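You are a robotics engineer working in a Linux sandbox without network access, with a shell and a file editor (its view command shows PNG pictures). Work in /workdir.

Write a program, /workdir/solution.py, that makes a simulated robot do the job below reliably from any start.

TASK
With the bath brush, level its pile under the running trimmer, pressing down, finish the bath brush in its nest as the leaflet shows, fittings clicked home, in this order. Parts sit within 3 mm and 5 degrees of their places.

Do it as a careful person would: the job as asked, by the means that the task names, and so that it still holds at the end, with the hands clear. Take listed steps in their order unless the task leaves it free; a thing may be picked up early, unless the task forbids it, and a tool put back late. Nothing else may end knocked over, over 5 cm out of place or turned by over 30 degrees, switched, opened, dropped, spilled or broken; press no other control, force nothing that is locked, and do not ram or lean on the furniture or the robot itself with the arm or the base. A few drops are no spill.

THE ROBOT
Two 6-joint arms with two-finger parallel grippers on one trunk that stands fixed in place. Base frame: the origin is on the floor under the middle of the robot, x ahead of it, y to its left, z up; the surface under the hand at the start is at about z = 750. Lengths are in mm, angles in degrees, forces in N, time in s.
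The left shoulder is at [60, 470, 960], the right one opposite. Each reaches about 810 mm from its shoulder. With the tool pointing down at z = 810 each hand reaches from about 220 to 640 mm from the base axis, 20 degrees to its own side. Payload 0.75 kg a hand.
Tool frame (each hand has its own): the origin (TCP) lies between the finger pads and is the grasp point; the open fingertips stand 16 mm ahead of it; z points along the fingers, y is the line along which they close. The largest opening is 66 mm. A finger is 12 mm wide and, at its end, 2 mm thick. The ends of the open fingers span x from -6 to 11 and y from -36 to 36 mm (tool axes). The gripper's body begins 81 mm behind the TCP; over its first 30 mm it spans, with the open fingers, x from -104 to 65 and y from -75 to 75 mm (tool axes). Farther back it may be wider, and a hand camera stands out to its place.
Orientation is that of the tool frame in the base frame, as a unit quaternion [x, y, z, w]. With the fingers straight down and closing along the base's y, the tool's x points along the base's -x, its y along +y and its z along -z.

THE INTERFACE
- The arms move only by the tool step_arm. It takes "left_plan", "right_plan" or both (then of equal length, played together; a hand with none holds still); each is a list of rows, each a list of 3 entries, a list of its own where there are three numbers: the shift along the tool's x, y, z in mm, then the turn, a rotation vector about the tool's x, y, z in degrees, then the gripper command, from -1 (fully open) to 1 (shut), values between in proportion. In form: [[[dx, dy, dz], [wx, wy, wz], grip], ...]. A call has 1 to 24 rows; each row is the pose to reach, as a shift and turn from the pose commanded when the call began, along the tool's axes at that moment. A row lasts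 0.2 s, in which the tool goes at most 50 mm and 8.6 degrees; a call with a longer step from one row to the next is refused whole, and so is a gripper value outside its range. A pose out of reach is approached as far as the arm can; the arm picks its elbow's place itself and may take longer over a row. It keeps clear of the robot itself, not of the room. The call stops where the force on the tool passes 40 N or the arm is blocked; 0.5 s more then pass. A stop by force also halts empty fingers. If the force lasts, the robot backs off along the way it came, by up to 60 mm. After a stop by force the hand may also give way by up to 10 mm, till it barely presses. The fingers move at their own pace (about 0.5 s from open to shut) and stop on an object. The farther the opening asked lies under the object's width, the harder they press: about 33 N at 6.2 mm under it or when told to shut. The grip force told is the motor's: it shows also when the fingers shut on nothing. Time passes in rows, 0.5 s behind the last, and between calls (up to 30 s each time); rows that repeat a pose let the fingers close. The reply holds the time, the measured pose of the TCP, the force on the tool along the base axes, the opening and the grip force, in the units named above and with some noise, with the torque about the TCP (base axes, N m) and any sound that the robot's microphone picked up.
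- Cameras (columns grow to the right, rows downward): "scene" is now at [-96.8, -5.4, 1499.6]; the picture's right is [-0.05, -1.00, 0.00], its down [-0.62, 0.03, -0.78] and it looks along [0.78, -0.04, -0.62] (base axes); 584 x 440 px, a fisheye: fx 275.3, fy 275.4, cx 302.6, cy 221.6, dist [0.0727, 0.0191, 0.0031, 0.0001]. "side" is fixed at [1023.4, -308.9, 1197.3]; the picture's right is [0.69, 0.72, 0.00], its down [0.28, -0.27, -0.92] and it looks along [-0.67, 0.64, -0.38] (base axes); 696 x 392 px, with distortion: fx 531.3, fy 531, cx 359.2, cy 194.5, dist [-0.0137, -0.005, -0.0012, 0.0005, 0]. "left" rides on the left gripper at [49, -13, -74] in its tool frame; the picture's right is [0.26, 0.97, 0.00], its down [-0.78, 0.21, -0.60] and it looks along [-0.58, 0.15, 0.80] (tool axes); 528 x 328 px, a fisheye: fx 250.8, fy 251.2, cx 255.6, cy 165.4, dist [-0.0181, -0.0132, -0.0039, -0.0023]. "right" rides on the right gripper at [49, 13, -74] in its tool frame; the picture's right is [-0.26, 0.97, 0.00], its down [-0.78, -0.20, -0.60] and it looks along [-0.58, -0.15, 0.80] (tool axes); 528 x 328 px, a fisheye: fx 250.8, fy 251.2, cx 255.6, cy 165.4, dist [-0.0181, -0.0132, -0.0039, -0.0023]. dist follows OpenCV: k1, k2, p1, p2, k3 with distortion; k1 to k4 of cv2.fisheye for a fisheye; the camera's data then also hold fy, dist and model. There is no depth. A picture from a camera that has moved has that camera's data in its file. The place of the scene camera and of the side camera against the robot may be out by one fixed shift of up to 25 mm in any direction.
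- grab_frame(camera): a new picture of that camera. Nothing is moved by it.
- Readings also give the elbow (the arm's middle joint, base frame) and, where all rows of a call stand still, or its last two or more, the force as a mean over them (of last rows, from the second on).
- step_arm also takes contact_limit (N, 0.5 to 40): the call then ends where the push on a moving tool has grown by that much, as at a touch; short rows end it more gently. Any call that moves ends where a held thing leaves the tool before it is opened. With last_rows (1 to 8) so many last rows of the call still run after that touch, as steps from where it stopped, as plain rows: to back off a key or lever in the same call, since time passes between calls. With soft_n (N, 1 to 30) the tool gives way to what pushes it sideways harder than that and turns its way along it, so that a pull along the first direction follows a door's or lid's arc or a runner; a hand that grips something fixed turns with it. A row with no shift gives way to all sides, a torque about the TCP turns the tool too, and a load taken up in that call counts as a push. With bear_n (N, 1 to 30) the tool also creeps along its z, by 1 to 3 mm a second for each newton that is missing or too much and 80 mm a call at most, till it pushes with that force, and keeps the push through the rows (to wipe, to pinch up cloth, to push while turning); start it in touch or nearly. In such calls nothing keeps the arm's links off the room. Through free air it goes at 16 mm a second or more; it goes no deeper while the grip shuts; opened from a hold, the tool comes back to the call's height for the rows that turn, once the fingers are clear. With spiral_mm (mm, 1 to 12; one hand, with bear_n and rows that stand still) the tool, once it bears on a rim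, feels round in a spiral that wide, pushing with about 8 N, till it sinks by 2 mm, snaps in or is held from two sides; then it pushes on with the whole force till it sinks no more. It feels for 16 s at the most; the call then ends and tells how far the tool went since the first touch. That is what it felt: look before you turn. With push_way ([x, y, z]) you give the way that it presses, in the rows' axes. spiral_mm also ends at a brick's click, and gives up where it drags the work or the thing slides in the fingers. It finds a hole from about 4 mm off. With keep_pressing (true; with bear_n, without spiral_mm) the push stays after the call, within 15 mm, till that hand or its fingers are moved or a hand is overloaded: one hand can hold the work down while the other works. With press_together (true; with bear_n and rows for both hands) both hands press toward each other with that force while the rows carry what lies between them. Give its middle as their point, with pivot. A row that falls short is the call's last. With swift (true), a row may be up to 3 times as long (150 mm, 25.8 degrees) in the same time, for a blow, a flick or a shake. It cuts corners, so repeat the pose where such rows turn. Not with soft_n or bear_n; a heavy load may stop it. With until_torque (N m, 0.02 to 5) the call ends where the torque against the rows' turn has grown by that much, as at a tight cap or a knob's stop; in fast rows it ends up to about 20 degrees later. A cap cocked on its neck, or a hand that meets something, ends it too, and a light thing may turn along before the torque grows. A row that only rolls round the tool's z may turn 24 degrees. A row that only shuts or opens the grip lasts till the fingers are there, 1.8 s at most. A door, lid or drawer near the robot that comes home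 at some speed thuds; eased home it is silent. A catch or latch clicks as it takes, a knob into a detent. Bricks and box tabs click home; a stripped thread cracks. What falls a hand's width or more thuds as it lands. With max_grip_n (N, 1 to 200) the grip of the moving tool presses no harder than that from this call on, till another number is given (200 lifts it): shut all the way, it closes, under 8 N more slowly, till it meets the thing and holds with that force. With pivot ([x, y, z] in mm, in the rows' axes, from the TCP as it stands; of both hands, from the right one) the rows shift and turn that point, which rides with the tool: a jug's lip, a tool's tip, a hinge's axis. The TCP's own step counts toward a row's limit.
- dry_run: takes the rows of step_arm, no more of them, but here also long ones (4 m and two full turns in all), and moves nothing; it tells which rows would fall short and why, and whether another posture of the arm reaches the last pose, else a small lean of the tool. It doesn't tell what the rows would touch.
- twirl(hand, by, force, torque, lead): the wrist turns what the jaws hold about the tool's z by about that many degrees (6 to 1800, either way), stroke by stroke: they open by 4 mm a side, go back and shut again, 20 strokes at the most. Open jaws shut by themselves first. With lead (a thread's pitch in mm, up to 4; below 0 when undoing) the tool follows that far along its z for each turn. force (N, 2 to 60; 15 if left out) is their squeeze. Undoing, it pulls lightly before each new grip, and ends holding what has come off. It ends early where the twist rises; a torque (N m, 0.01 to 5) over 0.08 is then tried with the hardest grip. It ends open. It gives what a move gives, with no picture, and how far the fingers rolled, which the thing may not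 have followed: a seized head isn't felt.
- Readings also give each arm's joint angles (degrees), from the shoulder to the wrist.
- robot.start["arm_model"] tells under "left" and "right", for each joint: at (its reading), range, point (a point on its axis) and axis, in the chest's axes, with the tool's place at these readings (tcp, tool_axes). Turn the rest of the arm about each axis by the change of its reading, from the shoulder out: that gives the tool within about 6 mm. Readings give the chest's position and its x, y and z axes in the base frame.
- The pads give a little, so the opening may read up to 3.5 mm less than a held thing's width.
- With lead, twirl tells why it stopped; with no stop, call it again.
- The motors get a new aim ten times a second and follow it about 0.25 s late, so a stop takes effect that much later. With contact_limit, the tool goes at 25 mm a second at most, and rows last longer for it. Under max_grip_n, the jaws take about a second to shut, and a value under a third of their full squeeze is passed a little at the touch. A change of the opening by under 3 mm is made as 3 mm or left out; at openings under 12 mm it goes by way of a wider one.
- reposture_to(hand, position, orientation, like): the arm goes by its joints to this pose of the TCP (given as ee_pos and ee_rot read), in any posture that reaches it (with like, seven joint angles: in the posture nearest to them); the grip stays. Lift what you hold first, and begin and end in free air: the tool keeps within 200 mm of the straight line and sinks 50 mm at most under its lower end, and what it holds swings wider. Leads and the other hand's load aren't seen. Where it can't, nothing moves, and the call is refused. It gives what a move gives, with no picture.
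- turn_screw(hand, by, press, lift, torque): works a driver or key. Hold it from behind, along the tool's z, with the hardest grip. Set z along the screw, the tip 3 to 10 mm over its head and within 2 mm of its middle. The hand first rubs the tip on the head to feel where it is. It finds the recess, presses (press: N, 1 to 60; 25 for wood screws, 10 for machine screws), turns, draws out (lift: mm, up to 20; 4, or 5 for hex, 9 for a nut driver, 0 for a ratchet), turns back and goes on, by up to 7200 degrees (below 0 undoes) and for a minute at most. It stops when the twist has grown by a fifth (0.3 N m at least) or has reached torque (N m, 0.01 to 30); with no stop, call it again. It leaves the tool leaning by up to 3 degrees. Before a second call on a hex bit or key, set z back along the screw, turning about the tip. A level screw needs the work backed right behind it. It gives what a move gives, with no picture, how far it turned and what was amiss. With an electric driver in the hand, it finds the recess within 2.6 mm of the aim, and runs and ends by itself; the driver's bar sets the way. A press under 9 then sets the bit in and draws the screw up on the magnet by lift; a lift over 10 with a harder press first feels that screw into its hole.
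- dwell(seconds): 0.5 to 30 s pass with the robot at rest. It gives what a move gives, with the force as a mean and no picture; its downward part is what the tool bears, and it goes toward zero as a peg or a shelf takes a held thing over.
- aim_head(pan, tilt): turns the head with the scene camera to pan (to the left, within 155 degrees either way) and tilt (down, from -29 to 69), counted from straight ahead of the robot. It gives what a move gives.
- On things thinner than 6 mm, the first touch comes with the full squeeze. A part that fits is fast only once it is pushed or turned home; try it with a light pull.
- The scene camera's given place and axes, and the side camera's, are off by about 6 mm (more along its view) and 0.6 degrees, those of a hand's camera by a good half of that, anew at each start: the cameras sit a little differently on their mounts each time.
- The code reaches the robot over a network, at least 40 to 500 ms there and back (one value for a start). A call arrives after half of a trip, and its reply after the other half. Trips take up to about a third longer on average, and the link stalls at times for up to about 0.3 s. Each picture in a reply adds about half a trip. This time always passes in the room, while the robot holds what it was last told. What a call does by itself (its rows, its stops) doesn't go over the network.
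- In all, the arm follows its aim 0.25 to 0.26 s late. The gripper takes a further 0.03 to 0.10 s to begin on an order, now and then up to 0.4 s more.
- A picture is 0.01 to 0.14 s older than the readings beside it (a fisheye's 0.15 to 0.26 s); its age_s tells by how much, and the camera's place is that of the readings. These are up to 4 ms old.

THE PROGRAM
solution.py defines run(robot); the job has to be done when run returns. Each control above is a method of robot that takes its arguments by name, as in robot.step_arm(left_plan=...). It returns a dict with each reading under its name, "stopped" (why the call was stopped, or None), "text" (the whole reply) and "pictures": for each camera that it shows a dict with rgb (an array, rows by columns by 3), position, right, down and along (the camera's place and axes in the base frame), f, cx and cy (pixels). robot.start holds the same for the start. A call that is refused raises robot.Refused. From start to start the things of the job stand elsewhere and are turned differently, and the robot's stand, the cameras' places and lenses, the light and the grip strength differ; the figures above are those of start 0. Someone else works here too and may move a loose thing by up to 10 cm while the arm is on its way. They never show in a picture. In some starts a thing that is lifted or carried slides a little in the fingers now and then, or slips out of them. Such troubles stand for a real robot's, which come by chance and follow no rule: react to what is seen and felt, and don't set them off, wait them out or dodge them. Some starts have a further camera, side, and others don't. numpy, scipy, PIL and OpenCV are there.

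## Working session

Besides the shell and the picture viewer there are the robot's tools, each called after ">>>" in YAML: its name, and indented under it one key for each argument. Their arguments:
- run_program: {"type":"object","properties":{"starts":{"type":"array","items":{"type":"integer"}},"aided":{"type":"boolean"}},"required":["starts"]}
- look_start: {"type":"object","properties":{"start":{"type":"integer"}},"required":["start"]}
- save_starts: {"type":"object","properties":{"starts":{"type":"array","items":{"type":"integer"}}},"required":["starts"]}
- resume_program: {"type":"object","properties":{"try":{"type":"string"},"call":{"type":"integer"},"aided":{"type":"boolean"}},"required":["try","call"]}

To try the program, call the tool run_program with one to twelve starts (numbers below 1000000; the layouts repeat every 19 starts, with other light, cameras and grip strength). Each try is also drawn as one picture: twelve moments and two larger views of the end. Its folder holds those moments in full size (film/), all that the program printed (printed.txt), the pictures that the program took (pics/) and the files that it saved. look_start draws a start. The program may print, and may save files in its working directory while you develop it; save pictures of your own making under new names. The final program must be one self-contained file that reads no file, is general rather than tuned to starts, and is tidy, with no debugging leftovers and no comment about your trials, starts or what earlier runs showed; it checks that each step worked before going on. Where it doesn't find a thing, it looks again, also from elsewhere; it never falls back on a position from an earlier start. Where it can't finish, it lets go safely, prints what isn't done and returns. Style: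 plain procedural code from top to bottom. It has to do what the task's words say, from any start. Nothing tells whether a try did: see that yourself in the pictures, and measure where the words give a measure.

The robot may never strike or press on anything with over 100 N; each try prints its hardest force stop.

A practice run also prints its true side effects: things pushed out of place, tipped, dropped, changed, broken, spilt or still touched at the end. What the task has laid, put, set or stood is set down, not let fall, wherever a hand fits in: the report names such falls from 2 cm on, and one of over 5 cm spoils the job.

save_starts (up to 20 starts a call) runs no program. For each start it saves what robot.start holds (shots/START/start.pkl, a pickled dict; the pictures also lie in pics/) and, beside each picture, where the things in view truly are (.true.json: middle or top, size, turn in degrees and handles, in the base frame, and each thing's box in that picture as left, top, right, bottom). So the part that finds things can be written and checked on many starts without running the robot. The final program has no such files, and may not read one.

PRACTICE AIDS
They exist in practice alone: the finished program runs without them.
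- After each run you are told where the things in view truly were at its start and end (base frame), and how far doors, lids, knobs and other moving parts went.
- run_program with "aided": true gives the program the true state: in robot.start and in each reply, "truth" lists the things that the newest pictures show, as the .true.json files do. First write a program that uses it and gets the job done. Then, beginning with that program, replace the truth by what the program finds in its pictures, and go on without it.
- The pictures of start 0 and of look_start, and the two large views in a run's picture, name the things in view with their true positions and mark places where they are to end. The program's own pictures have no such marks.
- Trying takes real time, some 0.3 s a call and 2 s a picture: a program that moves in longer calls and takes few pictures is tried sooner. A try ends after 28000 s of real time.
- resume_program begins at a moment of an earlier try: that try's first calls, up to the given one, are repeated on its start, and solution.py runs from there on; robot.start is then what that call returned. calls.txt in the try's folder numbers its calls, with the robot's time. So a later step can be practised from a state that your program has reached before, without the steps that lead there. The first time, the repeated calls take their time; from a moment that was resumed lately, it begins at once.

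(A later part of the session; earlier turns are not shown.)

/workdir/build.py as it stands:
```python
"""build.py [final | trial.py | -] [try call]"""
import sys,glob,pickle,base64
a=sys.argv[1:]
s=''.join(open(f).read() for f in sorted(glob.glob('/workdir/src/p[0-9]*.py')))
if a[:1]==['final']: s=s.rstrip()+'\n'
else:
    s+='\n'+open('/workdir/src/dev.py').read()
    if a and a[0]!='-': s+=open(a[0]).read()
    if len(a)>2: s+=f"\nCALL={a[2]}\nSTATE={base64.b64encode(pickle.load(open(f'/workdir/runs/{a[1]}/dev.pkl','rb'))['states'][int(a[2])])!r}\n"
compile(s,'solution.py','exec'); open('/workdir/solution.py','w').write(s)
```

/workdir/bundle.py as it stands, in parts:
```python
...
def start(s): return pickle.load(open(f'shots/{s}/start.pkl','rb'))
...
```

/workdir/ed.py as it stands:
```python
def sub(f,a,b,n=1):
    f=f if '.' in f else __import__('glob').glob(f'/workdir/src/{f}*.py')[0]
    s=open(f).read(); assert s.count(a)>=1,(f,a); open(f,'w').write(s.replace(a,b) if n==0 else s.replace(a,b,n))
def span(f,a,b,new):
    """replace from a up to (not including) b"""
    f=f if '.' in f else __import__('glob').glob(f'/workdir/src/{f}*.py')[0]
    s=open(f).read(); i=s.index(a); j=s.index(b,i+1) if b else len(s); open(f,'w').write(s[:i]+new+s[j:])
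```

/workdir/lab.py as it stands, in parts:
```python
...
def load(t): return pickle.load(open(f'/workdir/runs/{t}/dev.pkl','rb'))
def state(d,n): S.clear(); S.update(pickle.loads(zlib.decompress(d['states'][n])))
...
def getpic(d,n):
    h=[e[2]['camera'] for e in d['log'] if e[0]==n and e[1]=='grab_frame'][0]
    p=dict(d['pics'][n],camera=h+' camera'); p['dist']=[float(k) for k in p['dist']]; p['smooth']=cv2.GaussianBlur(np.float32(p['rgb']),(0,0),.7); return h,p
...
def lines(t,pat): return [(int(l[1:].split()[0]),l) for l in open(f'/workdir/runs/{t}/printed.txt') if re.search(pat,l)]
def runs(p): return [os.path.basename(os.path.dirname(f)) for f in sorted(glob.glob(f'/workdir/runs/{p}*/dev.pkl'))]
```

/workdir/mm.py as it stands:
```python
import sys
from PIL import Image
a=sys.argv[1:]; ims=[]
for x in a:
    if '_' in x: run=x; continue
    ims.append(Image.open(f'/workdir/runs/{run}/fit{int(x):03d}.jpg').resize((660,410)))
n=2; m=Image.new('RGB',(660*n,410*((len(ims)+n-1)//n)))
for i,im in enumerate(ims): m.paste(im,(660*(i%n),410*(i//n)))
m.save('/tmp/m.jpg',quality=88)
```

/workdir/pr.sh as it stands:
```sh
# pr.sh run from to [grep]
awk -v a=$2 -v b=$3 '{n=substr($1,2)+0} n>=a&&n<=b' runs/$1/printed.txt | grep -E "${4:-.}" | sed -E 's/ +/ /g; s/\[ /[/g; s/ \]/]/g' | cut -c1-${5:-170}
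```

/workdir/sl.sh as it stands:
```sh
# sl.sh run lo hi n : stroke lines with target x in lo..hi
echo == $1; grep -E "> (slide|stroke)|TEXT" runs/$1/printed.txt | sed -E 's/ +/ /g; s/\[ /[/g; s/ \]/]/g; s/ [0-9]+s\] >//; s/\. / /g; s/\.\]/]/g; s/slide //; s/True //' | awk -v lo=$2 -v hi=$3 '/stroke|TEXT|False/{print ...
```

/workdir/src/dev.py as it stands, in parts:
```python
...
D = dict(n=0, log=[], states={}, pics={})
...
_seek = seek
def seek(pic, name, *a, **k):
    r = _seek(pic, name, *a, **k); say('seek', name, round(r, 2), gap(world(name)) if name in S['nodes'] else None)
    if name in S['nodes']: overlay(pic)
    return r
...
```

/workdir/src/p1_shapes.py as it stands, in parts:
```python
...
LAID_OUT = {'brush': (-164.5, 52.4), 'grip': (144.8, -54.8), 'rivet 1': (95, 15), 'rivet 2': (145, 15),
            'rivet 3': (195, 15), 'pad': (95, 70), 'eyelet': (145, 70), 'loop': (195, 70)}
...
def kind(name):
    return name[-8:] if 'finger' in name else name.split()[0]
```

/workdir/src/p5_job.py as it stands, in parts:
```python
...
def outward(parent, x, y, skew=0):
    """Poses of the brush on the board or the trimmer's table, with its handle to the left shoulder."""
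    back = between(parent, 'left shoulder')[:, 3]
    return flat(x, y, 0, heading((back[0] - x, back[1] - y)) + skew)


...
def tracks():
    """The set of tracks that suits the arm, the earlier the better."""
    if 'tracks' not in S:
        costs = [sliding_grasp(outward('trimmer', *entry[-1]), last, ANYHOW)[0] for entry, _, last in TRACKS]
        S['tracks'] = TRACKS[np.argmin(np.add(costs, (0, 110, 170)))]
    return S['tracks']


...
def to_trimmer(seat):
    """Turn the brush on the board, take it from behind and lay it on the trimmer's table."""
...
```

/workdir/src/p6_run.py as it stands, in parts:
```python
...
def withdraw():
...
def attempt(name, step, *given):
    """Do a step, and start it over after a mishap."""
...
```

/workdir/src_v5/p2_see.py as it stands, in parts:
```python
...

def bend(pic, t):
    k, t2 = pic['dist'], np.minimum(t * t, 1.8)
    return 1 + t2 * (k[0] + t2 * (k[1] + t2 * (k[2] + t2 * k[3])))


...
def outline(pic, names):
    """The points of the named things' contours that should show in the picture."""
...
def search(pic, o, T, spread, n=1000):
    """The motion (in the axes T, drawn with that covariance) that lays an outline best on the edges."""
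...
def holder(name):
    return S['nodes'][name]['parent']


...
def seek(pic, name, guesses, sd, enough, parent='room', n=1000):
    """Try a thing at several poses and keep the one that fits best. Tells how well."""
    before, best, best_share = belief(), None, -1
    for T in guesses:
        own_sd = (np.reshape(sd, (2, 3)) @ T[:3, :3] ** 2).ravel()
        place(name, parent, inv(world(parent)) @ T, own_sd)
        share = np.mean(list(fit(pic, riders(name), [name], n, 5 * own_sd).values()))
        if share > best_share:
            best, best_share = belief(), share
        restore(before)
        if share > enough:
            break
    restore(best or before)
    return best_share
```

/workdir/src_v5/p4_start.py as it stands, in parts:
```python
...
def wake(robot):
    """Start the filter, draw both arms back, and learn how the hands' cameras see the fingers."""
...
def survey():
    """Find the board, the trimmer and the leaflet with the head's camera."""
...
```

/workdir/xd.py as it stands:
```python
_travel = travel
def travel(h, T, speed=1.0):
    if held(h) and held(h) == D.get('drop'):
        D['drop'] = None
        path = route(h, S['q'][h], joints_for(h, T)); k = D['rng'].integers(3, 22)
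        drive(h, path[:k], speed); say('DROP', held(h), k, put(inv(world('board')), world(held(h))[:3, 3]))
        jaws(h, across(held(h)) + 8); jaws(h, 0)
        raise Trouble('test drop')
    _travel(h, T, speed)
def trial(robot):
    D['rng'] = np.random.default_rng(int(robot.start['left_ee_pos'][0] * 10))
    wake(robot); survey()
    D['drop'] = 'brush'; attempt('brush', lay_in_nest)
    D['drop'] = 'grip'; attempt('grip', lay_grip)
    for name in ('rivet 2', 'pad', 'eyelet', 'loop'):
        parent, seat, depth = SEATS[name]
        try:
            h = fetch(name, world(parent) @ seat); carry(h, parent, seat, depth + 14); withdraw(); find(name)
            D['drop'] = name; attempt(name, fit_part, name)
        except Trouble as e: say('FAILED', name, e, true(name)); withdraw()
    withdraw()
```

```bash
cd /workdir; grep -E "DROP|Mishap|seek|> find|> choose|> take|> let_go|TEXT|FAILED|Error" runs/062_start290/printed.txt | sed -E 's/ +/ /g; s/\[ /[/g; s/ \]/]/g' | cut -c1-170 | sed -n 4,36p; for s in 287 294 298; do echo; grep -E "DROP|Mishap|> find|FAILED|Error" runs/062_start$s/printed.txt | sed -E 's/ +/ /g; s/\[ /[/g; s/ \]/]/g' | cut -c1-150 | head -8; done
```

```text
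[24 26s] > choose brush left tilt 8 [48. 57. 49. 4. 67. -44.] [57. 43. 77. 4. 52. -36.] cost 28
[24 26s] > choose brush left tilt 8 [48. 57. 49. 4. 67. -44.] [57. 43. 77. 4. 52. -36.] cost 28
[31 36s] > take left brush in hand [77.8 0.1 3. -0.1 -7.7 0.3] w 33.5 TRUE [447 31 789] yaw -89.0 tilt 0 est-true [-2.5 -2.2 0.7]
[34 42s] DROP brush 19 [-132.7 -38.5 72.4]
Mishap: test drop
[41 53s] seek brush 0.2 [349.4 78.7 835.9 2. -6.2 -95.2]
[44 61s] seek brush 0.09 [446.9 103.8 766.8 -0.9 -0.7 -83.8]
[47 68s] seek brush 0.58 [352.3 100.3 773.3 7.3 -7. -90.4]
[47 68s] > find brush board [-160.1 -40.6 7.3 9.1 0.1 -2.1] TRUE [348 -3 795] yaw -92.0 tilt 8 est-true [-0.1 26.2 0.7]
[47 68s] > choose brush left tilt 0 [61. 45. 73. -12. 58. -26.] [59. 47. 70. -2. 63. -31.] cost 14
[47 68s] > choose brush left tilt 0 [61. 45. 73. -12. 58. -26.] [59. 47. 70. -2. 63. -31.] cost 14
[57 80s] > take left brush in hand [50.9 0.1 3.5 1. 0.2 0.3] w 33.7 TRUE [347 -2 795] yaw -92.0 tilt 8 est-true [-0.2 0.3 1.2]
[68 93s] > let_go brush [-0.4 1.3 0. -0. -0. -0.3] TRUE [341 29 789] yaw -89.0 tilt 0 est-true [-0.1 -0.3 0.1]
[68 93s] > choose grip right tilt 0 [44. 27. 110. -2. 44. -46.] [59. 47. 65. -2. 68. -31.] cost 10
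[76 104s] > take right grip in hand [0.4 -0.1 4.5 -0.6 -0.1 180.] w 23.3 TRUE [344 -203 772] yaw -89.0 tilt 0 est-true [0.2 -0.9 -0.6]
[79 110s] DROP grip 10 [7.6 -94.9 84.4]
Mishap: test drop
[86 121s] seek brush 0.98 [338.6 106.6 768.6 0.1 0.6 -88.7]
[86 121s] > find brush board [-166.5 -54.5 2.6 -0.3 0.5 -0.1] TRUE [341 29 789] yaw -89.0 tilt 0 est-true [-0.7 0.5 1.9]
[88 123s] seek grip 0.23 [310.3 -60.7 849.9 4.8 0.9 -81.3]
[91 130s] seek grip 0.05 [351.9 -203.4 767.4 -0. -0. -85.4]
[93 133s] seek grip 0.79 [339.8 -24.5 780.4 -0.5 -5. -90.7]
[93 133s] > find grip brush [129.9 -2.2 14.6 3.7 -3.7 -1.7] TRUE [300 -69 771] yaw -83.0 tilt 0 est-true [39.5 44.9 14.9]
[93 133s] > choose grip right tilt 0 [61. 48. 65. -7. 69. -26.] [59. 48. 65. -2. 69. -32.] cost 9
[120 162s] > take RAISED Lost('the grip cannot be grasped')
Mishap: the grip cannot be grasped
[124 170s] seek brush 0.76 [339.8 106.1 766.5 -0.8 0.8 -89.2]
[124 170s] > find brush board [-165.3 -53.5 0.5 -1.1 -0. -0.5] TRUE [341 30 789] yaw -89.0 tilt 0 est-true [0.3 -0.9 0.5]
[126 172s] seek grip 0.91 [341.8 -21.5 777.4 4.1 -6.7 -89.8]
[126 172s] > find grip brush [127.6 -0.1 11.4 7.9 -2.1 -0.8] TRUE [300 -69 771] yaw -83.0 tilt 0 est-true [41.1 47.6 11.9]
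[126 172s] > choose grip right tilt 0 [62. 46. 69. -10. 64. -24.] [59. 48. 65. -2. 69. -32.] cost 11
[151 200s] > take RAISED Lost('the grip cannot be grasped')
Mishap: the grip cannot be grasped

[34 42s] DROP brush 10 [-183.1 6.4 57.1]
Mishap: test drop
[57 92s] > find brush board [-182.2 9.6 3.5 -4.8 0.4 3.8] TRUE [382 145 792] yaw -88.0 tilt 7 est-true [2.7 -3.8 -0.3]
[86 132s] DROP grip 13 [43. -30.1 75.3]
Mishap: test drop
[93 145s] > find brush board [-166. -54.9 -0.3 0. -0.1 0.1] TRUE [310 130 789] yaw -91.0 tilt 0 est-true [2.5 -2.6 -0.1]
[101 161s] > find grip brush [122.9 -1.1 11.6 -0. 0.5 0.2] TRUE [355 -7 775] yaw -116.0 tilt 160 est-true [-44.6 88.2 7.9]
Mishap: the grip is not where it was

[34 42s] DROP brush 21 [-151. -32.6 24.7]
Mishap: test drop
[41 53s] > find brush board [-153.1 -45.2 15.6 9.7 2.4 1.5] TRUE [274 214 795] yaw -90.0 tilt 7 est-true [-5. 1. 6.3]
[71 90s] DROP grip 15 [70.9 -15.3 91.6]
Mishap: test drop
[78 101s] > find brush board [-165.7 -54.9 -0.4 0. -0.4 0.1] TRUE [265 228 789] yaw -91.0 tilt 0 est-true [-4. -0.5 0.1]
[86 116s] > find grip brush [123.8 -2.2 12.2 -0.6 -1.4 -0.4] TRUE [290 67 771] yaw -77.0 tilt 0 est-true [-32.8 112.5 12.4]
Mishap: the grip cannot be grasped

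[34 48s] DROP brush 12 [-154.7 -7.9 42.1]
Mishap: test drop
[53 87s] > find brush board [-151.5 12.9 4.4 -4.9 0.7 -3.9] TRUE [326 213 793] yaw -95.0 tilt 7 est-true [1.7 -2.4 -0.4]
[83 127s] DROP grip 3 [120.6 -39.4 54.1]
Mishap: test drop
[90 140s] > find brush board [-163.3 -55.2 0.4 -0.7 0.2 0.2] TRUE [261 226 789] yaw -91.0 tilt 0 est-true [2.6 -2.3 0.2]
[98 156s] > find grip brush [123.1 -1. 11. 2.2 2.1 0.6] TRUE [272 19 771] yaw -89.0 tilt 0 est-true [-10.8 158.6 11.3]
Mishap: the grip cannot be grasped
```

```bash
cd /workdir && grep -H -m1 "RAISED\|Lost" runs/0[2-5]*/printed.txt runs/06[01]*/printed.txt | sed -E 's/runs.//; s/.printed.txt//' | cut -c1-110 | awk '{k=$0; sub(/^[^>]*>/,"",k); c[k]=c[k]" "$1} END{for(k in c) print k, c[k]}' | cut -c1-230; ls -d runs/* | sed 's/.*start//' | sort -un | wc -l
```

```text
 lay_grip RAISED Trouble('the grip does not sink into its bed')  045_start264:[219
 fit_part RAISED Trouble('the eyelet does not go in')  039_start208:[409
 fit_part RAISED Trouble('the rivet 1 does not go in')  039_start204:[190
 take RAISED Lost('the eyelet is not where it was')  060_start283:[384
 let_go RAISED Lost('the rivet 3 is not where it was')  039_start205:[239
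 fit_part RAISED Trouble('the rivet 3 does not go in')  039_start202:[270
 fit_part RAISED Trouble('the pad has not clicked home')  060_start268:[402
020_start5:    raise Lost(f'the {name} is not where it was')  020_start5:
 fit_part RAISED Lost('the rivet 2 is not where it was')  037_start9:[222
 fit_part RAISED Trouble('the pad does not go into its hole')  060_start275:[393
 let_go RAISED Lost('the brush is not where it was')  043_start245:[77 045_start249:[129 045_start257:[81 060_start281:[251
 take RAISED Lost('the brush is not where it was')  020_start0:[26 020_start2:[104 043_start235:[106 043_start240:[107
 carry RAISED Trouble('the left arm was stopped on its way')  044_start0:[51 044_start6:[36 045_start254:[51 061_start299:[184
 aim RAISED Trouble('the left arm cannot reach')  039_start209:[346
 fit_part RAISED Trouble('the rivet 2 does not go in')  039_start200:[337
 take RAISED Lost('the loop is not in the fingers')  060_start266:[385
 fit_part RAISED Trouble('the left arm cannot reach')  045_start247:[377
 slide RAISED Trouble('the brush is held up on the trimmer')  043_start233:[88 043_start236:[82 043_start237:[82 043_start238:[85 043_start239:[81 043_start242:[82 045_start250:[107 045_start252:[110 045_start253:[105 045_start256
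043_start231:    raise Lost(f'the {name} is not in the fingers')  043_start231:
 aim RAISED Trouble('the right arm cannot reach')  039_start207:[228 061_start293:[292
82
```

```bash
cd /workdir && cat > /tmp/a.py <<'E'
exec(open('lab.py').read())
import collections
R=collections.defaultdict(list)
for t in runs('061')[:12]:
    d=load(t)
    for n,l in lines(t,r'> choose '):
        name=re.search(r'> choose (\w+(?: \d)?)',l)[1]
        k=min((m for m in d['pics'] if m>n),default=None)
        if k is None or k not in d['states'] or t.endswith('299') and n>150: continue
        state(d,k); h,p=getpic(d,k)
        o=outline(p,[name]); m=o['part']==0
        if m.sum()<5: continue
        c=cv2.remap(p['smooth'],np.float32(o['uv'][m]-2*o['n'][m])[None],None,cv2.INTER_LINEAR)[0]
        R[kind(name)].append(np.median(c/c[:,1:2],0))
for k,v in R.items():
    v=np.array(v); print(k,len(v),'r/g',np.percentile(v[:,0],(0,50,100)),'b/g',np.percentile(v[:,2],(0,50,100)),'b/r',np.percentile(v[:,2]/v[:,0],(0,50,100)))
E
python /tmp/a.py
```

```text
brush 32 r/g [0.73 0.83 0.96] b/g [1.23 1.4  1.54] b/r [1.3  1.71 2.12]
grip 11 r/g [1.34 1.45 1.6 ] b/g [0.67 0.75 0.84] b/r [0.42 0.52 0.62]
rivet 32 r/g [1.25 1.37 1.55] b/g [0.29 0.34 0.41] b/r [0.19 0.24 0.33]
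pad 10 r/g [2.22 2.57 2.74] b/g [0.77 0.86 0.94] b/r [0.3  0.33 0.42]
eyelet 10 r/g [1.01 1.06 1.16] b/g [0.89 0.97 1.04] b/r [0.77 0.92 1.03]
loop 10 r/g [1.01 1.02 1.1 ] b/g [0.92 0.98 1.  ] b/r [0.84 0.96 0.98]
```

```bash
cd /workdir && cat > /tmp/e.py <<'E'
from ed import *
sub('p2','''

def bend(pic, t):''','''
# How much blue there is in a part's colour for its red.
BLUENESS = {'brush': 1.7, 'grip': 0.52, 'rivet': 0.26, 'pad': 0.34, 'eyelet': 0.92, 'loop': 0.95}


def bend(pic, t):''')
sub('p2','def seek(pic, name,','''def own_colour(pic, name):
    """Whether the picture shows a part's colour just inside its outline."""
    o = outline(pic, [name])
    u, v = np.int32(o['uv'] - 2 * o['n'] + 0.5)[o['part'] == 0].T
    r, _, b = pic['smooth'][v, u].T + 1
    return len(u) > 0 and abs(np.log(np.median(b / r) / BLUENESS[kind(name)])) < 0.5


def seek(pic, name,''')
sub('p2','        if share > best_share:','        if share > best_share and (name not in LAID_OUT or own_colour(pic, name)):')
sub('p2','        if share > enough:','        if best_share > enough:')
E
PYTHONPATH=. python /tmp/e.py; sed -i "s/D\['drop'\] = 'brush'; attempt/attempt/" xd.py; python - <<'E'
s=open('/workdir/xd.py').read()
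s=s[:s.index('def trial')]+'''def up_there():
    if holder('brush') != 'trimmer': to_trimmer(outward('trimmer', *tracks()[0][0]))
_carry = carry
def carry(h, parent, seat, by):
    if parent == 'trimmer' and D.pop('arm', None): D['drop'] = 'brush'
    _carry(h, parent, seat, by)
def trial(robot):
    D['rng'] = np.random.default_rng(int(robot.start['left_ee_pos'][0] * 10))
    wake(robot); survey()
    D['arm'] = 1; attempt('brush', up_there)
    D['drop'] = 'brush'; attempt('brush', lay_in_nest)
    withdraw()
'''
open('/workdir/xe.py','w').write(s)
E
python build.py xe.py
```

```text
(no output)
```

>>> run_program:
  starts: [287,290,294,298,300,302]
  aided: true

```text
start 287: the program ran to its end; ended at 539 s after 290 calls; force stops 0; side effects: none; picture: runs/063_start287/film.png
truly, at the start (base frame, mm): bath brush middle [417.0, 127.0, 789.0], turned -91.0 degrees; work board middle [363.0, 40.0, 762.0], turned -91.0 degrees; wooden grip middle [304.0, -104.0, 771.0], turned -91.0 degrees; brass rivet middle [375.0, -55.0, 780.0], turned -91.0 degrees; brass rivet middle [374.0, -105.0, 780.0], turned -91.0 degrees; brass rivet middle [373.0, -155.0, 780.0], turned -91.0 degrees; red thumb pad middle [430.0, -57.0, 776.0], turned -91.0 degrees; steel eyelet middle [429.0, -107.0, 777.0], turned -91.0 degrees; white hanging loop middle [428.0, -157.0, 784.0], turned -91.0 degrees; rough brush middle [596.0, 181.0, 911.0], turned 60.0 degrees; rough brush middle [594.0, 180.0, 865.0], turned 10.0 degrees; rough brush middle [592.0, 179.0, 819.0], turned -40.0 degrees; fibre wad middle [533.0, -112.0, 754.0]; rough brush middle [575.0, 57.0, 773.0], turned 8.0 degrees; fibre wad middle [543.0, -63.0, 754.0]; rough brush middle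 [589.0, 178.0, 773.0], turned -90.0 degrees
truly, at the end (base frame, mm): bath brush middle [470.0, -177.0, 792.0], turned 108.0 degrees; work board middle [363.0, 40.0, 762.0], turned -91.0 degrees; wooden grip middle [304.0, -104.0, 771.0], turned -91.0 degrees; brass rivet middle [375.0, -55.0, 780.0], turned -91.0 degrees; brass rivet middle [374.0, -105.0, 780.0], turned -91.0 degrees; brass rivet middle [373.0, -155.0, 780.0], turned -91.0 degrees; red thumb pad middle [430.0, -57.0, 776.0], turned -98.0 degrees; steel eyelet middle [429.0, -106.0, 777.0], turned -98.0 degrees; white hanging loop middle [428.0, -157.0, 784.0], turned -91.0 degrees; matted fibre clump middle [650.0, -298.0, 773.0], turned -90.0 degrees; fibre wad middle [603.0, -231.0, 757.0]; matted fibre clump middle [676.0, -309.0, 780.0], turned -90.0 degrees; matted fibre clump middle [645.0, -247.0, 766.0], turned -90.0 degrees; matted fibre clump middle [683.0, -330.0, 778.0], turned -90.0 degrees; matted fibre clump middle [675.0, -266.0, 777.0], turned -90.0 degrees; fibre wad middle [593.0, -186.0, 756.0]
truly, parts that move: clamp screw turns from 0 (shut) to 180 (open) degrees: 180 at the start, 180 to 180 on the way, 180 at the end; trimmer head slides from -6 (shut) to 10 (open) mm: -0 at the start, -0.1 to -0 on the way, -0.1 at the end

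start 290: the program ran to its end; ended at 496 s after 250 calls; force stops 0; side effects: bath brush on the floor; wad bench was pushed out of place; wad bench was pushed out of place; wad bench was pushed out of place; wad bench was pushed out of place; wad bench was pushed out of place; picture: runs/063_start290/film.png
truly, at the start (base frame, mm): bath brush middle [447.0, 31.0, 789.0], turned -89.0 degrees; work board middle [397.0, -58.0, 762.0], turned -89.0 degrees; wooden grip middle [345.0, -204.0, 771.0], turned -89.0 degrees; brass rivet middle [414.0, -152.0, 780.0], turned -89.0 degrees; brass rivet middle [415.0, -202.0, 780.0], turned -89.0 degrees; brass rivet middle [416.0, -252.0, 780.0], turned -89.0 degrees; red thumb pad middle [469.0, -151.0, 776.0], turned -89.0 degrees; steel eyelet middle [470.0, -201.0, 777.0], turned -89.0 degrees; white hanging loop middle [471.0, -252.0, 784.0], turned -89.0 degrees; rough brush middle [646.0, 131.0, 911.0], turned 60.0 degrees; rough brush middle [644.0, 130.0, 865.0], turned 10.0 degrees; rough brush middle [602.0, 8.0, 773.0], turned 2.0 degrees; fibre wad middle [583.0, -162.0, 754.0]; rough brush middle [642.0, 129.0, 819.0], turned -40.0 degrees; fibre wad middle [643.0, -236.0, 756.0]; matted fibre clump middle [631.0, -189.0, 757.0], turned -90.0 degrees
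truly, at the end (base frame, mm): bath brush middle [612.0, -570.0, 23.0], turned 79.0 degrees; work board middle [397.0, -58.0, 762.0], turned -89.0 degrees; wooden grip middle [345.0, -204.0, 771.0], turned -89.0 degrees; brass rivet middle [414.0, -152.0, 780.0], turned -89.0 degrees; brass rivet middle [415.0, -202.0, 780.0], turned -89.0 degrees; brass rivet middle [416.0, -252.0, 780.0], turned -89.0 degrees; red thumb pad middle [469.0, -151.0, 776.0], turned -89.0 degrees; steel eyelet middle [470.0, -201.0, 777.0], turned -89.0 degrees; white hanging loop middle [471.0, -252.0, 784.0], turned -89.0 degrees; matted fibre clump middle [629.0, -42.0, 765.0], turned -177.0 degrees; fibre wad middle [632.0, -62.0, 755.0]; matted fibre clump middle [663.0, -86.0, 757.0], turned 142.0 degrees; fibre wad middle [714.0, -51.0, 777.0]; fibre wad middle [593.0, -113.0, 754.0]; rough brush middle [603.0, 9.0, 773.0], turned 3.0 degrees; fibre wad middle [713.0, -19.0, 779.0]
truly, parts that move: clamp screw turns from 0 (shut) to 180 (open) degrees: 180 at the start, 180 to 180 on the way, 180 at the end; trimmer head slides from -6 (shut) to 10 (open) mm: -0 at the start, -0.1 to -0 on the way, -0.1 at the end

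start 294: the program ran to its end; ended at 435 s after 237 calls; force stops 0; side effects: none; picture: runs/063_start294/film.png
truly, at the start (base frame, mm): bath brush middle [371.0, 226.0, 789.0], turned -91.0 degrees; work board middle [318.0, 139.0, 762.0], turned -91.0 degrees; wooden grip middle [261.0, -5.0, 771.0], turned -91.0 degrees; brass rivet middle [332.0, 44.0, 780.0], turned -91.0 degrees; brass rivet middle [331.0, -6.0, 780.0], turned -91.0 degrees; brass rivet middle [330.0, -56.0, 780.0], turned -91.0 degrees; red thumb pad middle [387.0, 43.0, 776.0], turned -91.0 degrees; steel eyelet middle [386.0, -7.0, 777.0], turned -91.0 degrees; white hanging loop middle [385.0, -58.0, 784.0], turned -91.0 degrees; rough brush middle [546.0, 281.0, 911.0], turned 60.0 degrees; rough brush middle [544.0, 280.0, 865.0], turned 10.0 degrees; fibre wad middle [483.0, -12.0, 754.0]; rough brush middle [542.0, 279.0, 819.0], turned -40.0 degrees; fibre wad middle [493.0, 37.0, 754.0]; matted fibre clump middle [531.0, -39.0, 757.0], turned -90.0 degrees; rough brush middle [499.0, 155.0, 773.0], turned -1.0 degrees
truly, at the end (base frame, mm): bath brush middle [265.0, 227.0, 789.0], turned -91.0 degrees; work board middle [318.0, 139.0, 762.0], turned -91.0 degrees; wooden grip middle [261.0, -5.0, 771.0], turned -91.0 degrees; brass rivet middle [330.0, 45.0, 780.0], turned -88.0 degrees; brass rivet middle [331.0, -8.0, 780.0], turned -91.0 degrees; brass rivet middle [330.0, -56.0, 780.0], turned -91.0 degrees; red thumb pad middle [387.0, 43.0, 776.0], turned -91.0 degrees; steel eyelet middle [386.0, -7.0, 777.0], turned -91.0 degrees; white hanging loop middle [385.0, -58.0, 784.0], turned -91.0 degrees
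truly, parts that move: clamp screw turns from 0 (shut) to 180 (open) degrees: 180 at the start, 180 to 180 on the way, 180 at the end; sanding drum turns from 0 (shut) to 360 (open) degrees: 1.01437e+06 at the start, 1.01437e+06 to 1.10273e+06 on the way, 1.10273e+06 at the end; trimmer head slides from -6 (shut) to 10 (open) mm: -0.1 at the start, -0.1 to -0.1 on the way, -0.1 at the end

start 298: the program ran to its end; ended at 462 s after 198 calls; force stops 0; side effects: none; picture: runs/063_start298/film.png
truly, at the start (base frame, mm): bath brush middle [368.0, 226.0, 789.0], turned -91.0 degrees; work board middle [315.0, 139.0, 762.0], turned -91.0 degrees; wooden grip middle [257.0, -5.0, 771.0], turned -91.0 degrees; brass rivet middle [328.0, 44.0, 780.0], turned -91.0 degrees; brass rivet middle [327.0, -6.0, 780.0], turned -91.0 degrees; brass rivet middle [326.0, -56.0, 780.0], turned -91.0 degrees; red thumb pad middle [383.0, 43.0, 776.0], turned -91.0 degrees; steel eyelet middle [382.0, -7.0, 777.0], turned -91.0 degrees; white hanging loop middle [381.0, -57.0, 784.0], turned -91.0 degrees; fibre wad middle [483.0, -12.0, 754.0]; fibre wad middle [493.0, 37.0, 754.0]; rough brush middle [546.0, 281.0, 911.0], turned 60.0 degrees; matted fibre clump middle [531.0, -39.0, 757.0], turned -90.0 degrees; matted fibre clump middle [530.0, 17.0, 761.0], turned -90.0 degrees; fibre wad middle [543.0, -86.0, 756.0]; matted fibre clump middle [551.0, 9.0, 763.0], turned -90.0 degrees
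truly, at the end (base frame, mm): bath brush middle [556.0, 207.0, 787.0], turned -5.0 degrees; work board middle [315.0, 139.0, 762.0], turned -91.0 degrees; wooden grip middle [257.0, -5.0, 771.0], turned -91.0 degrees; brass rivet middle [330.0, 42.0, 780.0], turned -93.0 degrees; brass rivet middle [327.0, -6.0, 780.0], turned -91.0 degrees; brass rivet middle [326.0, -56.0, 780.0], turned -91.0 degrees; red thumb pad middle [384.0, 43.0, 776.0], turned -82.0 degrees; steel eyelet middle [382.0, -7.0, 777.0], turned -91.0 degrees; white hanging loop middle [381.0, -57.0, 784.0], turned -91.0 degrees; fibre wad middle [534.0, 56.0, 761.0]; matted fibre clump middle [568.0, 55.0, 767.0], turned -90.0 degrees; fibre wad middle [534.0, 80.0, 755.0]; matted fibre clump middle [542.0, 13.0, 761.0], turned -88.0 degrees; rough brush middle [521.0, 137.0, 773.0], turned -4.0 degrees; matted fibre clump middle [563.0, 8.0, 763.0], turned -88.0 degrees; fibre wad middle [505.0, -23.0, 756.0]
truly, parts that move: clamp screw turns from 0 (shut) to 180 (open) degrees: 180 at the start, 180 to 180 on the way, 180 at the end; sanding drum turns from 0 (shut) to 360 (open) degrees: 596141 at the start, 596141 to 760474 on the way, 760474 at the end; trimmer head slides from -6 (shut) to 10 (open) mm: -0 at the start, -0 to -0 on the way, -0 at the end

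start 300: the program ran to its end; ended at 278 s after 156 calls; force stops 0; side effects: none; picture: runs/063_start300/film.png
truly, at the start (base frame, mm): bath brush middle [262.0, 25.0, 789.0], turned 89.0 degrees; work board middle [315.0, 112.0, 762.0], turned 89.0 degrees; wooden grip middle [372.0, 256.0, 771.0], turned 89.0 degrees; brass rivet middle [301.0, 207.0, 780.0], turned 89.0 degrees; brass rivet middle [302.0, 257.0, 780.0], turned 89.0 degrees; brass rivet middle [302.0, 307.0, 780.0], turned 89.0 degrees; red thumb pad middle [246.0, 208.0, 776.0], turned 89.0 degrees; steel eyelet middle [247.0, 258.0, 777.0], turned 89.0 degrees; white hanging loop middle [247.0, 308.0, 784.0], turned 89.0 degrees; trimmed brush middle [537.0, 466.0, 869.0], turned 21.0 degrees; trimmed brush middle [536.0, 465.0, 835.0], turned -16.0 degrees; rough brush middle [546.0, 281.0, 911.0], turned 60.0 degrees; trimmed brush middle [537.0, 463.0, 801.0], turned -53.0 degrees; fibre wad middle [483.0, -12.0, 754.0]; rough brush middle [544.0, 280.0, 865.0], turned 10.0 degrees; fibre wad middle [493.0, 37.0, 754.0]
truly, at the end (base frame, mm): bath brush middle [368.0, 22.0, 789.0], turned 89.0 degrees; work board middle [315.0, 112.0, 762.0], turned 89.0 degrees; wooden grip middle [372.0, 256.0, 771.0], turned 89.0 degrees; brass rivet middle [301.0, 207.0, 780.0], turned 89.0 degrees; brass rivet middle [302.0, 257.0, 780.0], turned 89.0 degrees; brass rivet middle [302.0, 307.0, 780.0], turned 89.0 degrees; red thumb pad middle [246.0, 208.0, 776.0], turned 89.0 degrees; steel eyelet middle [247.0, 258.0, 777.0], turned 89.0 degrees; white hanging loop middle [247.0, 308.0, 784.0], turned 89.0 degrees
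truly, parts that move: clamp screw turns from 0 (shut) to 180 (open) degrees: 180 at the start, 180 to 180 on the way, 180 at the end; sanding drum turns from 0 (shut) to 360 (open) degrees: 583469 at the start, 583469 to 694407 on the way, 694407 at the end

start 302: the program ran to its end; ended at 244 s after 163 calls; force stops 0; side effects: none; picture: runs/063_start302/film.png
truly, at the start (base frame, mm): bath brush middle [292.0, -142.0, 789.0], turned 90.0 degrees; work board middle [344.0, -54.0, 762.0], turned 90.0 degrees; wooden grip middle [399.0, 91.0, 771.0], turned 90.0 degrees; brass rivet middle [329.0, 41.0, 780.0], turned 90.0 degrees; brass rivet middle [329.0, 91.0, 780.0], turned 90.0 degrees; brass rivet middle [330.0, 141.0, 780.0], turned 90.0 degrees; red thumb pad middle [274.0, 42.0, 776.0], turned 90.0 degrees; steel eyelet middle [274.0, 92.0, 777.0], turned 90.0 degrees; white hanging loop middle [275.0, 142.0, 784.0], turned 90.0 degrees; rough brush middle [596.0, 131.0, 911.0], turned 60.0 degrees; rough brush middle [594.0, 130.0, 865.0], turned 10.0 degrees; trimmed brush middle [587.0, 316.0, 869.0], turned 21.0 degrees; rough brush middle [592.0, 129.0, 819.0], turned -40.0 degrees; trimmed brush middle [586.0, 315.0, 835.0], turned -16.0 degrees; trimmed brush middle [587.0, 313.0, 801.0], turned -53.0 degrees; bath brush leaflet middle [348.0, 465.0, 883.0], turned -91.0 degrees
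truly, at the end (base frame, mm): bath brush middle [398.0, -143.0, 789.0], turned 90.0 degrees; work board middle [344.0, -54.0, 762.0], turned 90.0 degrees; wooden grip middle [399.0, 91.0, 771.0], turned 90.0 degrees; brass rivet middle [329.0, 41.0, 780.0], turned 90.0 degrees; brass rivet middle [329.0, 91.0, 780.0], turned 90.0 degrees; brass rivet middle [330.0, 141.0, 780.0], turned 90.0 degrees; red thumb pad middle [274.0, 42.0, 776.0], turned 90.0 degrees; steel eyelet middle [274.0, 92.0, 777.0], turned 90.0 degrees; white hanging loop middle [275.0, 142.0, 784.0], turned 90.0 degrees; bath brush leaflet middle [348.0, 465.0, 883.0], turned -91.0 degrees
truly, parts that move: clamp screw turns from 0 (shut) to 180 (open) degrees: 180 at the start, 180 to 180 on the way, 180 at the end; trimmer head slides from -6 (shut) to 10 (open) mm: -0 at the start, -0 to -0 on the way, -0 at the end; sanding drum turns from 0 (shut) to 360 (open) degrees: 492202 at the start, 492202 to 603485 on the way, 603485 at the end
```

```bash
cd /workdir; for s in 287 290 294 298 300 302; do echo == $s; grep -E "DROP|Mishap|> find|FAILED|Error" runs/063_start$s/printed.txt | grep -v "test drop\|RAISED" | sed -E 's/ +/ /g; s/\[ /[/g; s/ \]/]/g' | cut -c1-150 | uniq -c | head -9; done; python - <<'E'
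exec(open('/workdir/lab.py').read())
for s in (287,290,298):
    d=load(f'063_start{s}'); L=[x for e in d['log'] if e[1]!='drive' for x in e[3].get('truth',[]) if x['name']=='bath brush']; print(s,{k:v for k,v in L[-1].items() if k in('centre','yaw','tilt')})
E
```

```text
== 287
      1 [51 73s] DROP brush 10 [68.6 65.4 125.2]
      1 [60 88s] > find brush board [16.5 52. -10.2 -1.5 -4. -120.8] TRUE [378 54 789] yaw 151.0 tilt 0 est-true [-24.9 6. -6.5]
      1 Mishap: the brush is not where it was
      1 [108 157s] > find brush board [5.6 63. 1.6 -0.6 1.5 -118.2] TRUE [358 73 789] yaw 151.0 tilt 0 est-true [2.8 -5.7 1.3]
      1 [171 234s] DROP brush 13 [189.7 189.2 318.9]
      4 Mishap: the brush is nowhere to be seen
== 290
      1 [52 74s] DROP brush 19 [-63. 172.7 224.8]
      1 [73 116s] > find brush board [-32.6 129. -0.5 -0.5 0.2 -136.7] TRUE [471 31 789] yaw 134.0 tilt 0 est-true [0.2 1.5 -0.1]
      1 [136 193s] DROP brush 10 [81.5 278.7 312.7]
      2 Mishap: the brush is nowhere to be seen
      1 Mishap: the right arm cannot reach
      1 Mishap: the brush is nowhere to be seen
== 294
      1 [53 78s] DROP brush 21 [31.5 139. 244.]
      2 Mishap: the brush is nowhere to be seen
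      1 [137 287s] > find brush board [65.2 168.4 -19.5 2. 1.4 -111.2] TRUE [396 106 796] yaw 158.0 tilt 35 est-true [11.3 -8.4 -29.2]
      1 [197 358s] DROP brush 15 [95.1 283.4 352.3]
      1 [216 401s] > find brush board [73.1 -95.4 -0.1 3.4 -7.1 146.2] TRUE [262 130 795] yaw 55.0 tilt 6 est-true [-4.8 -1.4 -0.9]
== 298
      1 [51 84s] DROP brush 12 [91.8 24.6 172.9]
      1 [68 127s] > find brush board [-112.1 59.3 1.9 -1.4 3.1 27.3] TRUE [451 98 786] yaw 118.0 tilt 7 est-true [-38.8 78.6 0.5]
      1 Mishap: the brush is not where it was
      3 Mishap: the brush is nowhere to be seen
== 300
      1 [51 83s] DROP brush 9 [-123. -66.3 165.6]
      1 [71 131s] > find brush board [-126.6 -67.8 6.7 -9.4 -2.4 13.2] TRUE [361 58 797] yaw 103.0 tilt 8 est-true [-6.1 -1. 0.1]
      1 [122 215s] DROP brush 19 [-201.5 -40.2 170.2]
      1 [133 238s] > find brush board [-177.5 -57.6 -2.6 0.9 -1.7 0.9] TRUE [363 -17 793] yaw 86.0 tilt 8 est-true [2.4 25.4 -4.4]
== 302
      1 [52 73s] DROP brush 9 [-84.2 -37. 95.5]
      1 [67 98s] > find brush board [-85.7 -38.7 3.7 -0.3 -3.1 3.6] TRUE [378 -64 797] yaw 94.0 tilt 4 est-true [2.2 4.4 -0.1]
      1 [126 182s] DROP brush 18 [-158. -87.6 103.3]
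      1 [143 215s] > find brush board [-154.7 -87.3 8.9 -4.2 1.2 29.8] TRUE [392 -142 794] yaw 120.0 tilt 4 est-true [3.5 4.3 0.8]
287 {'centre': [470.0, -177.0, 792.0], 'yaw': 108.0, 'tilt': 91}
290 {'centre': [612.0, -570.0, 23.0], 'yaw': 79.0, 'tilt': 0}
298 {'centre': [556.0, 207.0, 787.0], 'yaw': -5.0, 'tilt': 173}
```

```bash
cd /workdir && python - <<'E'
exec(open('/workdir/lab.py').read())
for s in (298,294):
    d=load(f'063_start{s}'); last=None
    for e in d['log']:
        if e[1]!='drive' and 50<e[0]<145:
            for x in e[3].get('truth',[]):
                if x['name']=='bath brush':
                    v=(x['centre'],x['yaw'],x.get('tilt'))
                    if v!=last: print(s,e[0],e[1],v)
                    last=v
E
bash pr.sh 063_start298 52 80 "seek|drive|look" 150 | tail -22
```

```text
298 51 step_arm ([330.0, 122.0, 956.0], 90.0, 20)
298 52 step_arm ([451.0, 98.0, 786.0], 118.0, 7)
298 76 step_arm ([450.0, 100.0, 804.0], 118.0, 7)
298 77 grab_frame ([450.0, 100.0, 805.0], 118.0, 7)
298 78 step_arm ([400.0, 119.0, 984.0], -155.0, 34)
298 79 step_arm ([344.0, 294.0, 803.0], -76.0, 1)
298 81 step_arm ([344.0, 294.0, 794.0], -76.0, 3)
298 83 step_arm ([346.0, 295.0, 793.0], -75.0, 7)
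298 92 step_arm ([347.0, 294.0, 793.0], -75.0, 5)
298 94 step_arm ([348.0, 293.0, 813.0], -75.0, 4)
298 96 step_arm ([385.0, 280.0, 1036.0], -30.0, 3)
298 99 step_arm ([441.0, 247.0, 1024.0], -30.0, 2)
298 101 step_arm ([480.0, 224.0, 1020.0], -30.0, 2)
298 103 step_arm ([528.0, 199.0, 1017.0], -30.0, 1)
298 105 step_arm ([527.0, 198.0, 1014.0], -31.0, 4)
298 107 step_arm ([535.0, 201.0, 815.0], 1.0, 143)
298 108 step_arm ([556.0, 207.0, 787.0], -5.0, 173)
294 51 step_arm ([375.0, 197.0, 811.0], 105.0, 0)
294 53 step_arm ([403.0, 160.0, 1022.0], 133.0, 8)
294 54 step_arm ([396.0, 106.0, 796.0], 158.0, 35)
[57 96s] drive l [311 136 1037] miss [-0.4 0.8 -0.1] F [-6 6 -5] w 65.8 q [53 10 79 -1 89 6]
[58 96s] seek brush -1 [339.6 40.3 945.5 -19.7 -10.9 89.7]
[59 100s] drive l [397 166 858] miss [-0.2 -1.8 -2.2] F [-13 11 1] w 65.8 q [37 56 43 10 117 41]
[60 100s] seek brush -1 [339.8 39.7 945.5 -19.7 -10.9 89.8]
[61 106s] drive l [236 248 863] miss [-1.6 -2.7 -0.3] F [0 -3 3] w 65.8 q [37 -11 144 31 36 22]
[62 106s] seek brush -1 [339.8 39.8 945.5 -19.7 -10.9 89.7]
[63 111s] drive l [114 254 1098] miss [1.6 0.4 -1.8] F [2 1 -4] w 65.8 q [75 -30 108 0 95 30]
[64 116s] drive r [309 -24 846] miss [0.4 0.8 0.2] F [-3 -3 3] w 66.0 q [53 24 126 -28 -34 165]
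[65 116s] seek brush 0.66 [385.6 245.5 774. 0. 0. -72.5]
[66 124s] drive r [121 -260 1101] miss [0.2 -0.2 0.1] F [0 0 -4] w 66.0 q [75 -30 108 0 95 30]
[67 127s] drive l [383 189 867] miss [-0.7 2. 1.] F [-6 6 0] w 65.8 q [41 19 99 -1 60 -6]
[68 127s] seek brush 0.74 [377.9 246.8 767.9 1.3 3.3 -64.1]
[69 131s] drive l [411 176 813] miss [-0.8 -0.3 -0.9] F [-8 6 0] w 55.9 q [40 33 87 -1 65 -25]
[70 131s] look l l-1.00 l+0.77 bd0.84 bh0.74 gp0.12 
[71 133s] drive l [408 178 778] miss [0.1 -0.6 -0.5] F [-7 5 2] w 55.9 q [40 38 86 -1 62 -25]
[72 133s] look l l-1.00 l+0.66 bd0.84 bh0.70 
[73 135s] drive l [407 180 775] miss [-0.6 0.2 -1.1] F [-8 6 2] w 55.9 q [39 39 85 1 64 -26]
[75 136s] look l l-0.85 l+0.87 bd0.44 bh0.71 r10.07 held [77.8 -0.1 4. -0.1 0.2 -0.2]
[76 139s] drive l [406 181 795] miss [-0.7 2.3 -2.3] F [0 1 -6] w 33.8 q [39 37 84 1 67 -26]
[77 139s] look l l-0.85 l+0.89 bd0.69 bh0.69 gp1.00 held [78.1 -0.1 3.9 -0.1 0.2 -0.2]
[79 151s] drive l [369 201 783] miss [-0.2 0.2 -0.7] F [-6 4 0] w 33.8 q [40 26 107 0 48 141]
[80 151s] look l l-0.77 l+1.00 bd0.82 bh0.78 lt0.38 held [78.2 -0.2 3.8 -0. 0. -0.4]
```

```bash
cd /workdir && python mm.py 063_start298 65 68 70 80
```

```text
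(no output)
```

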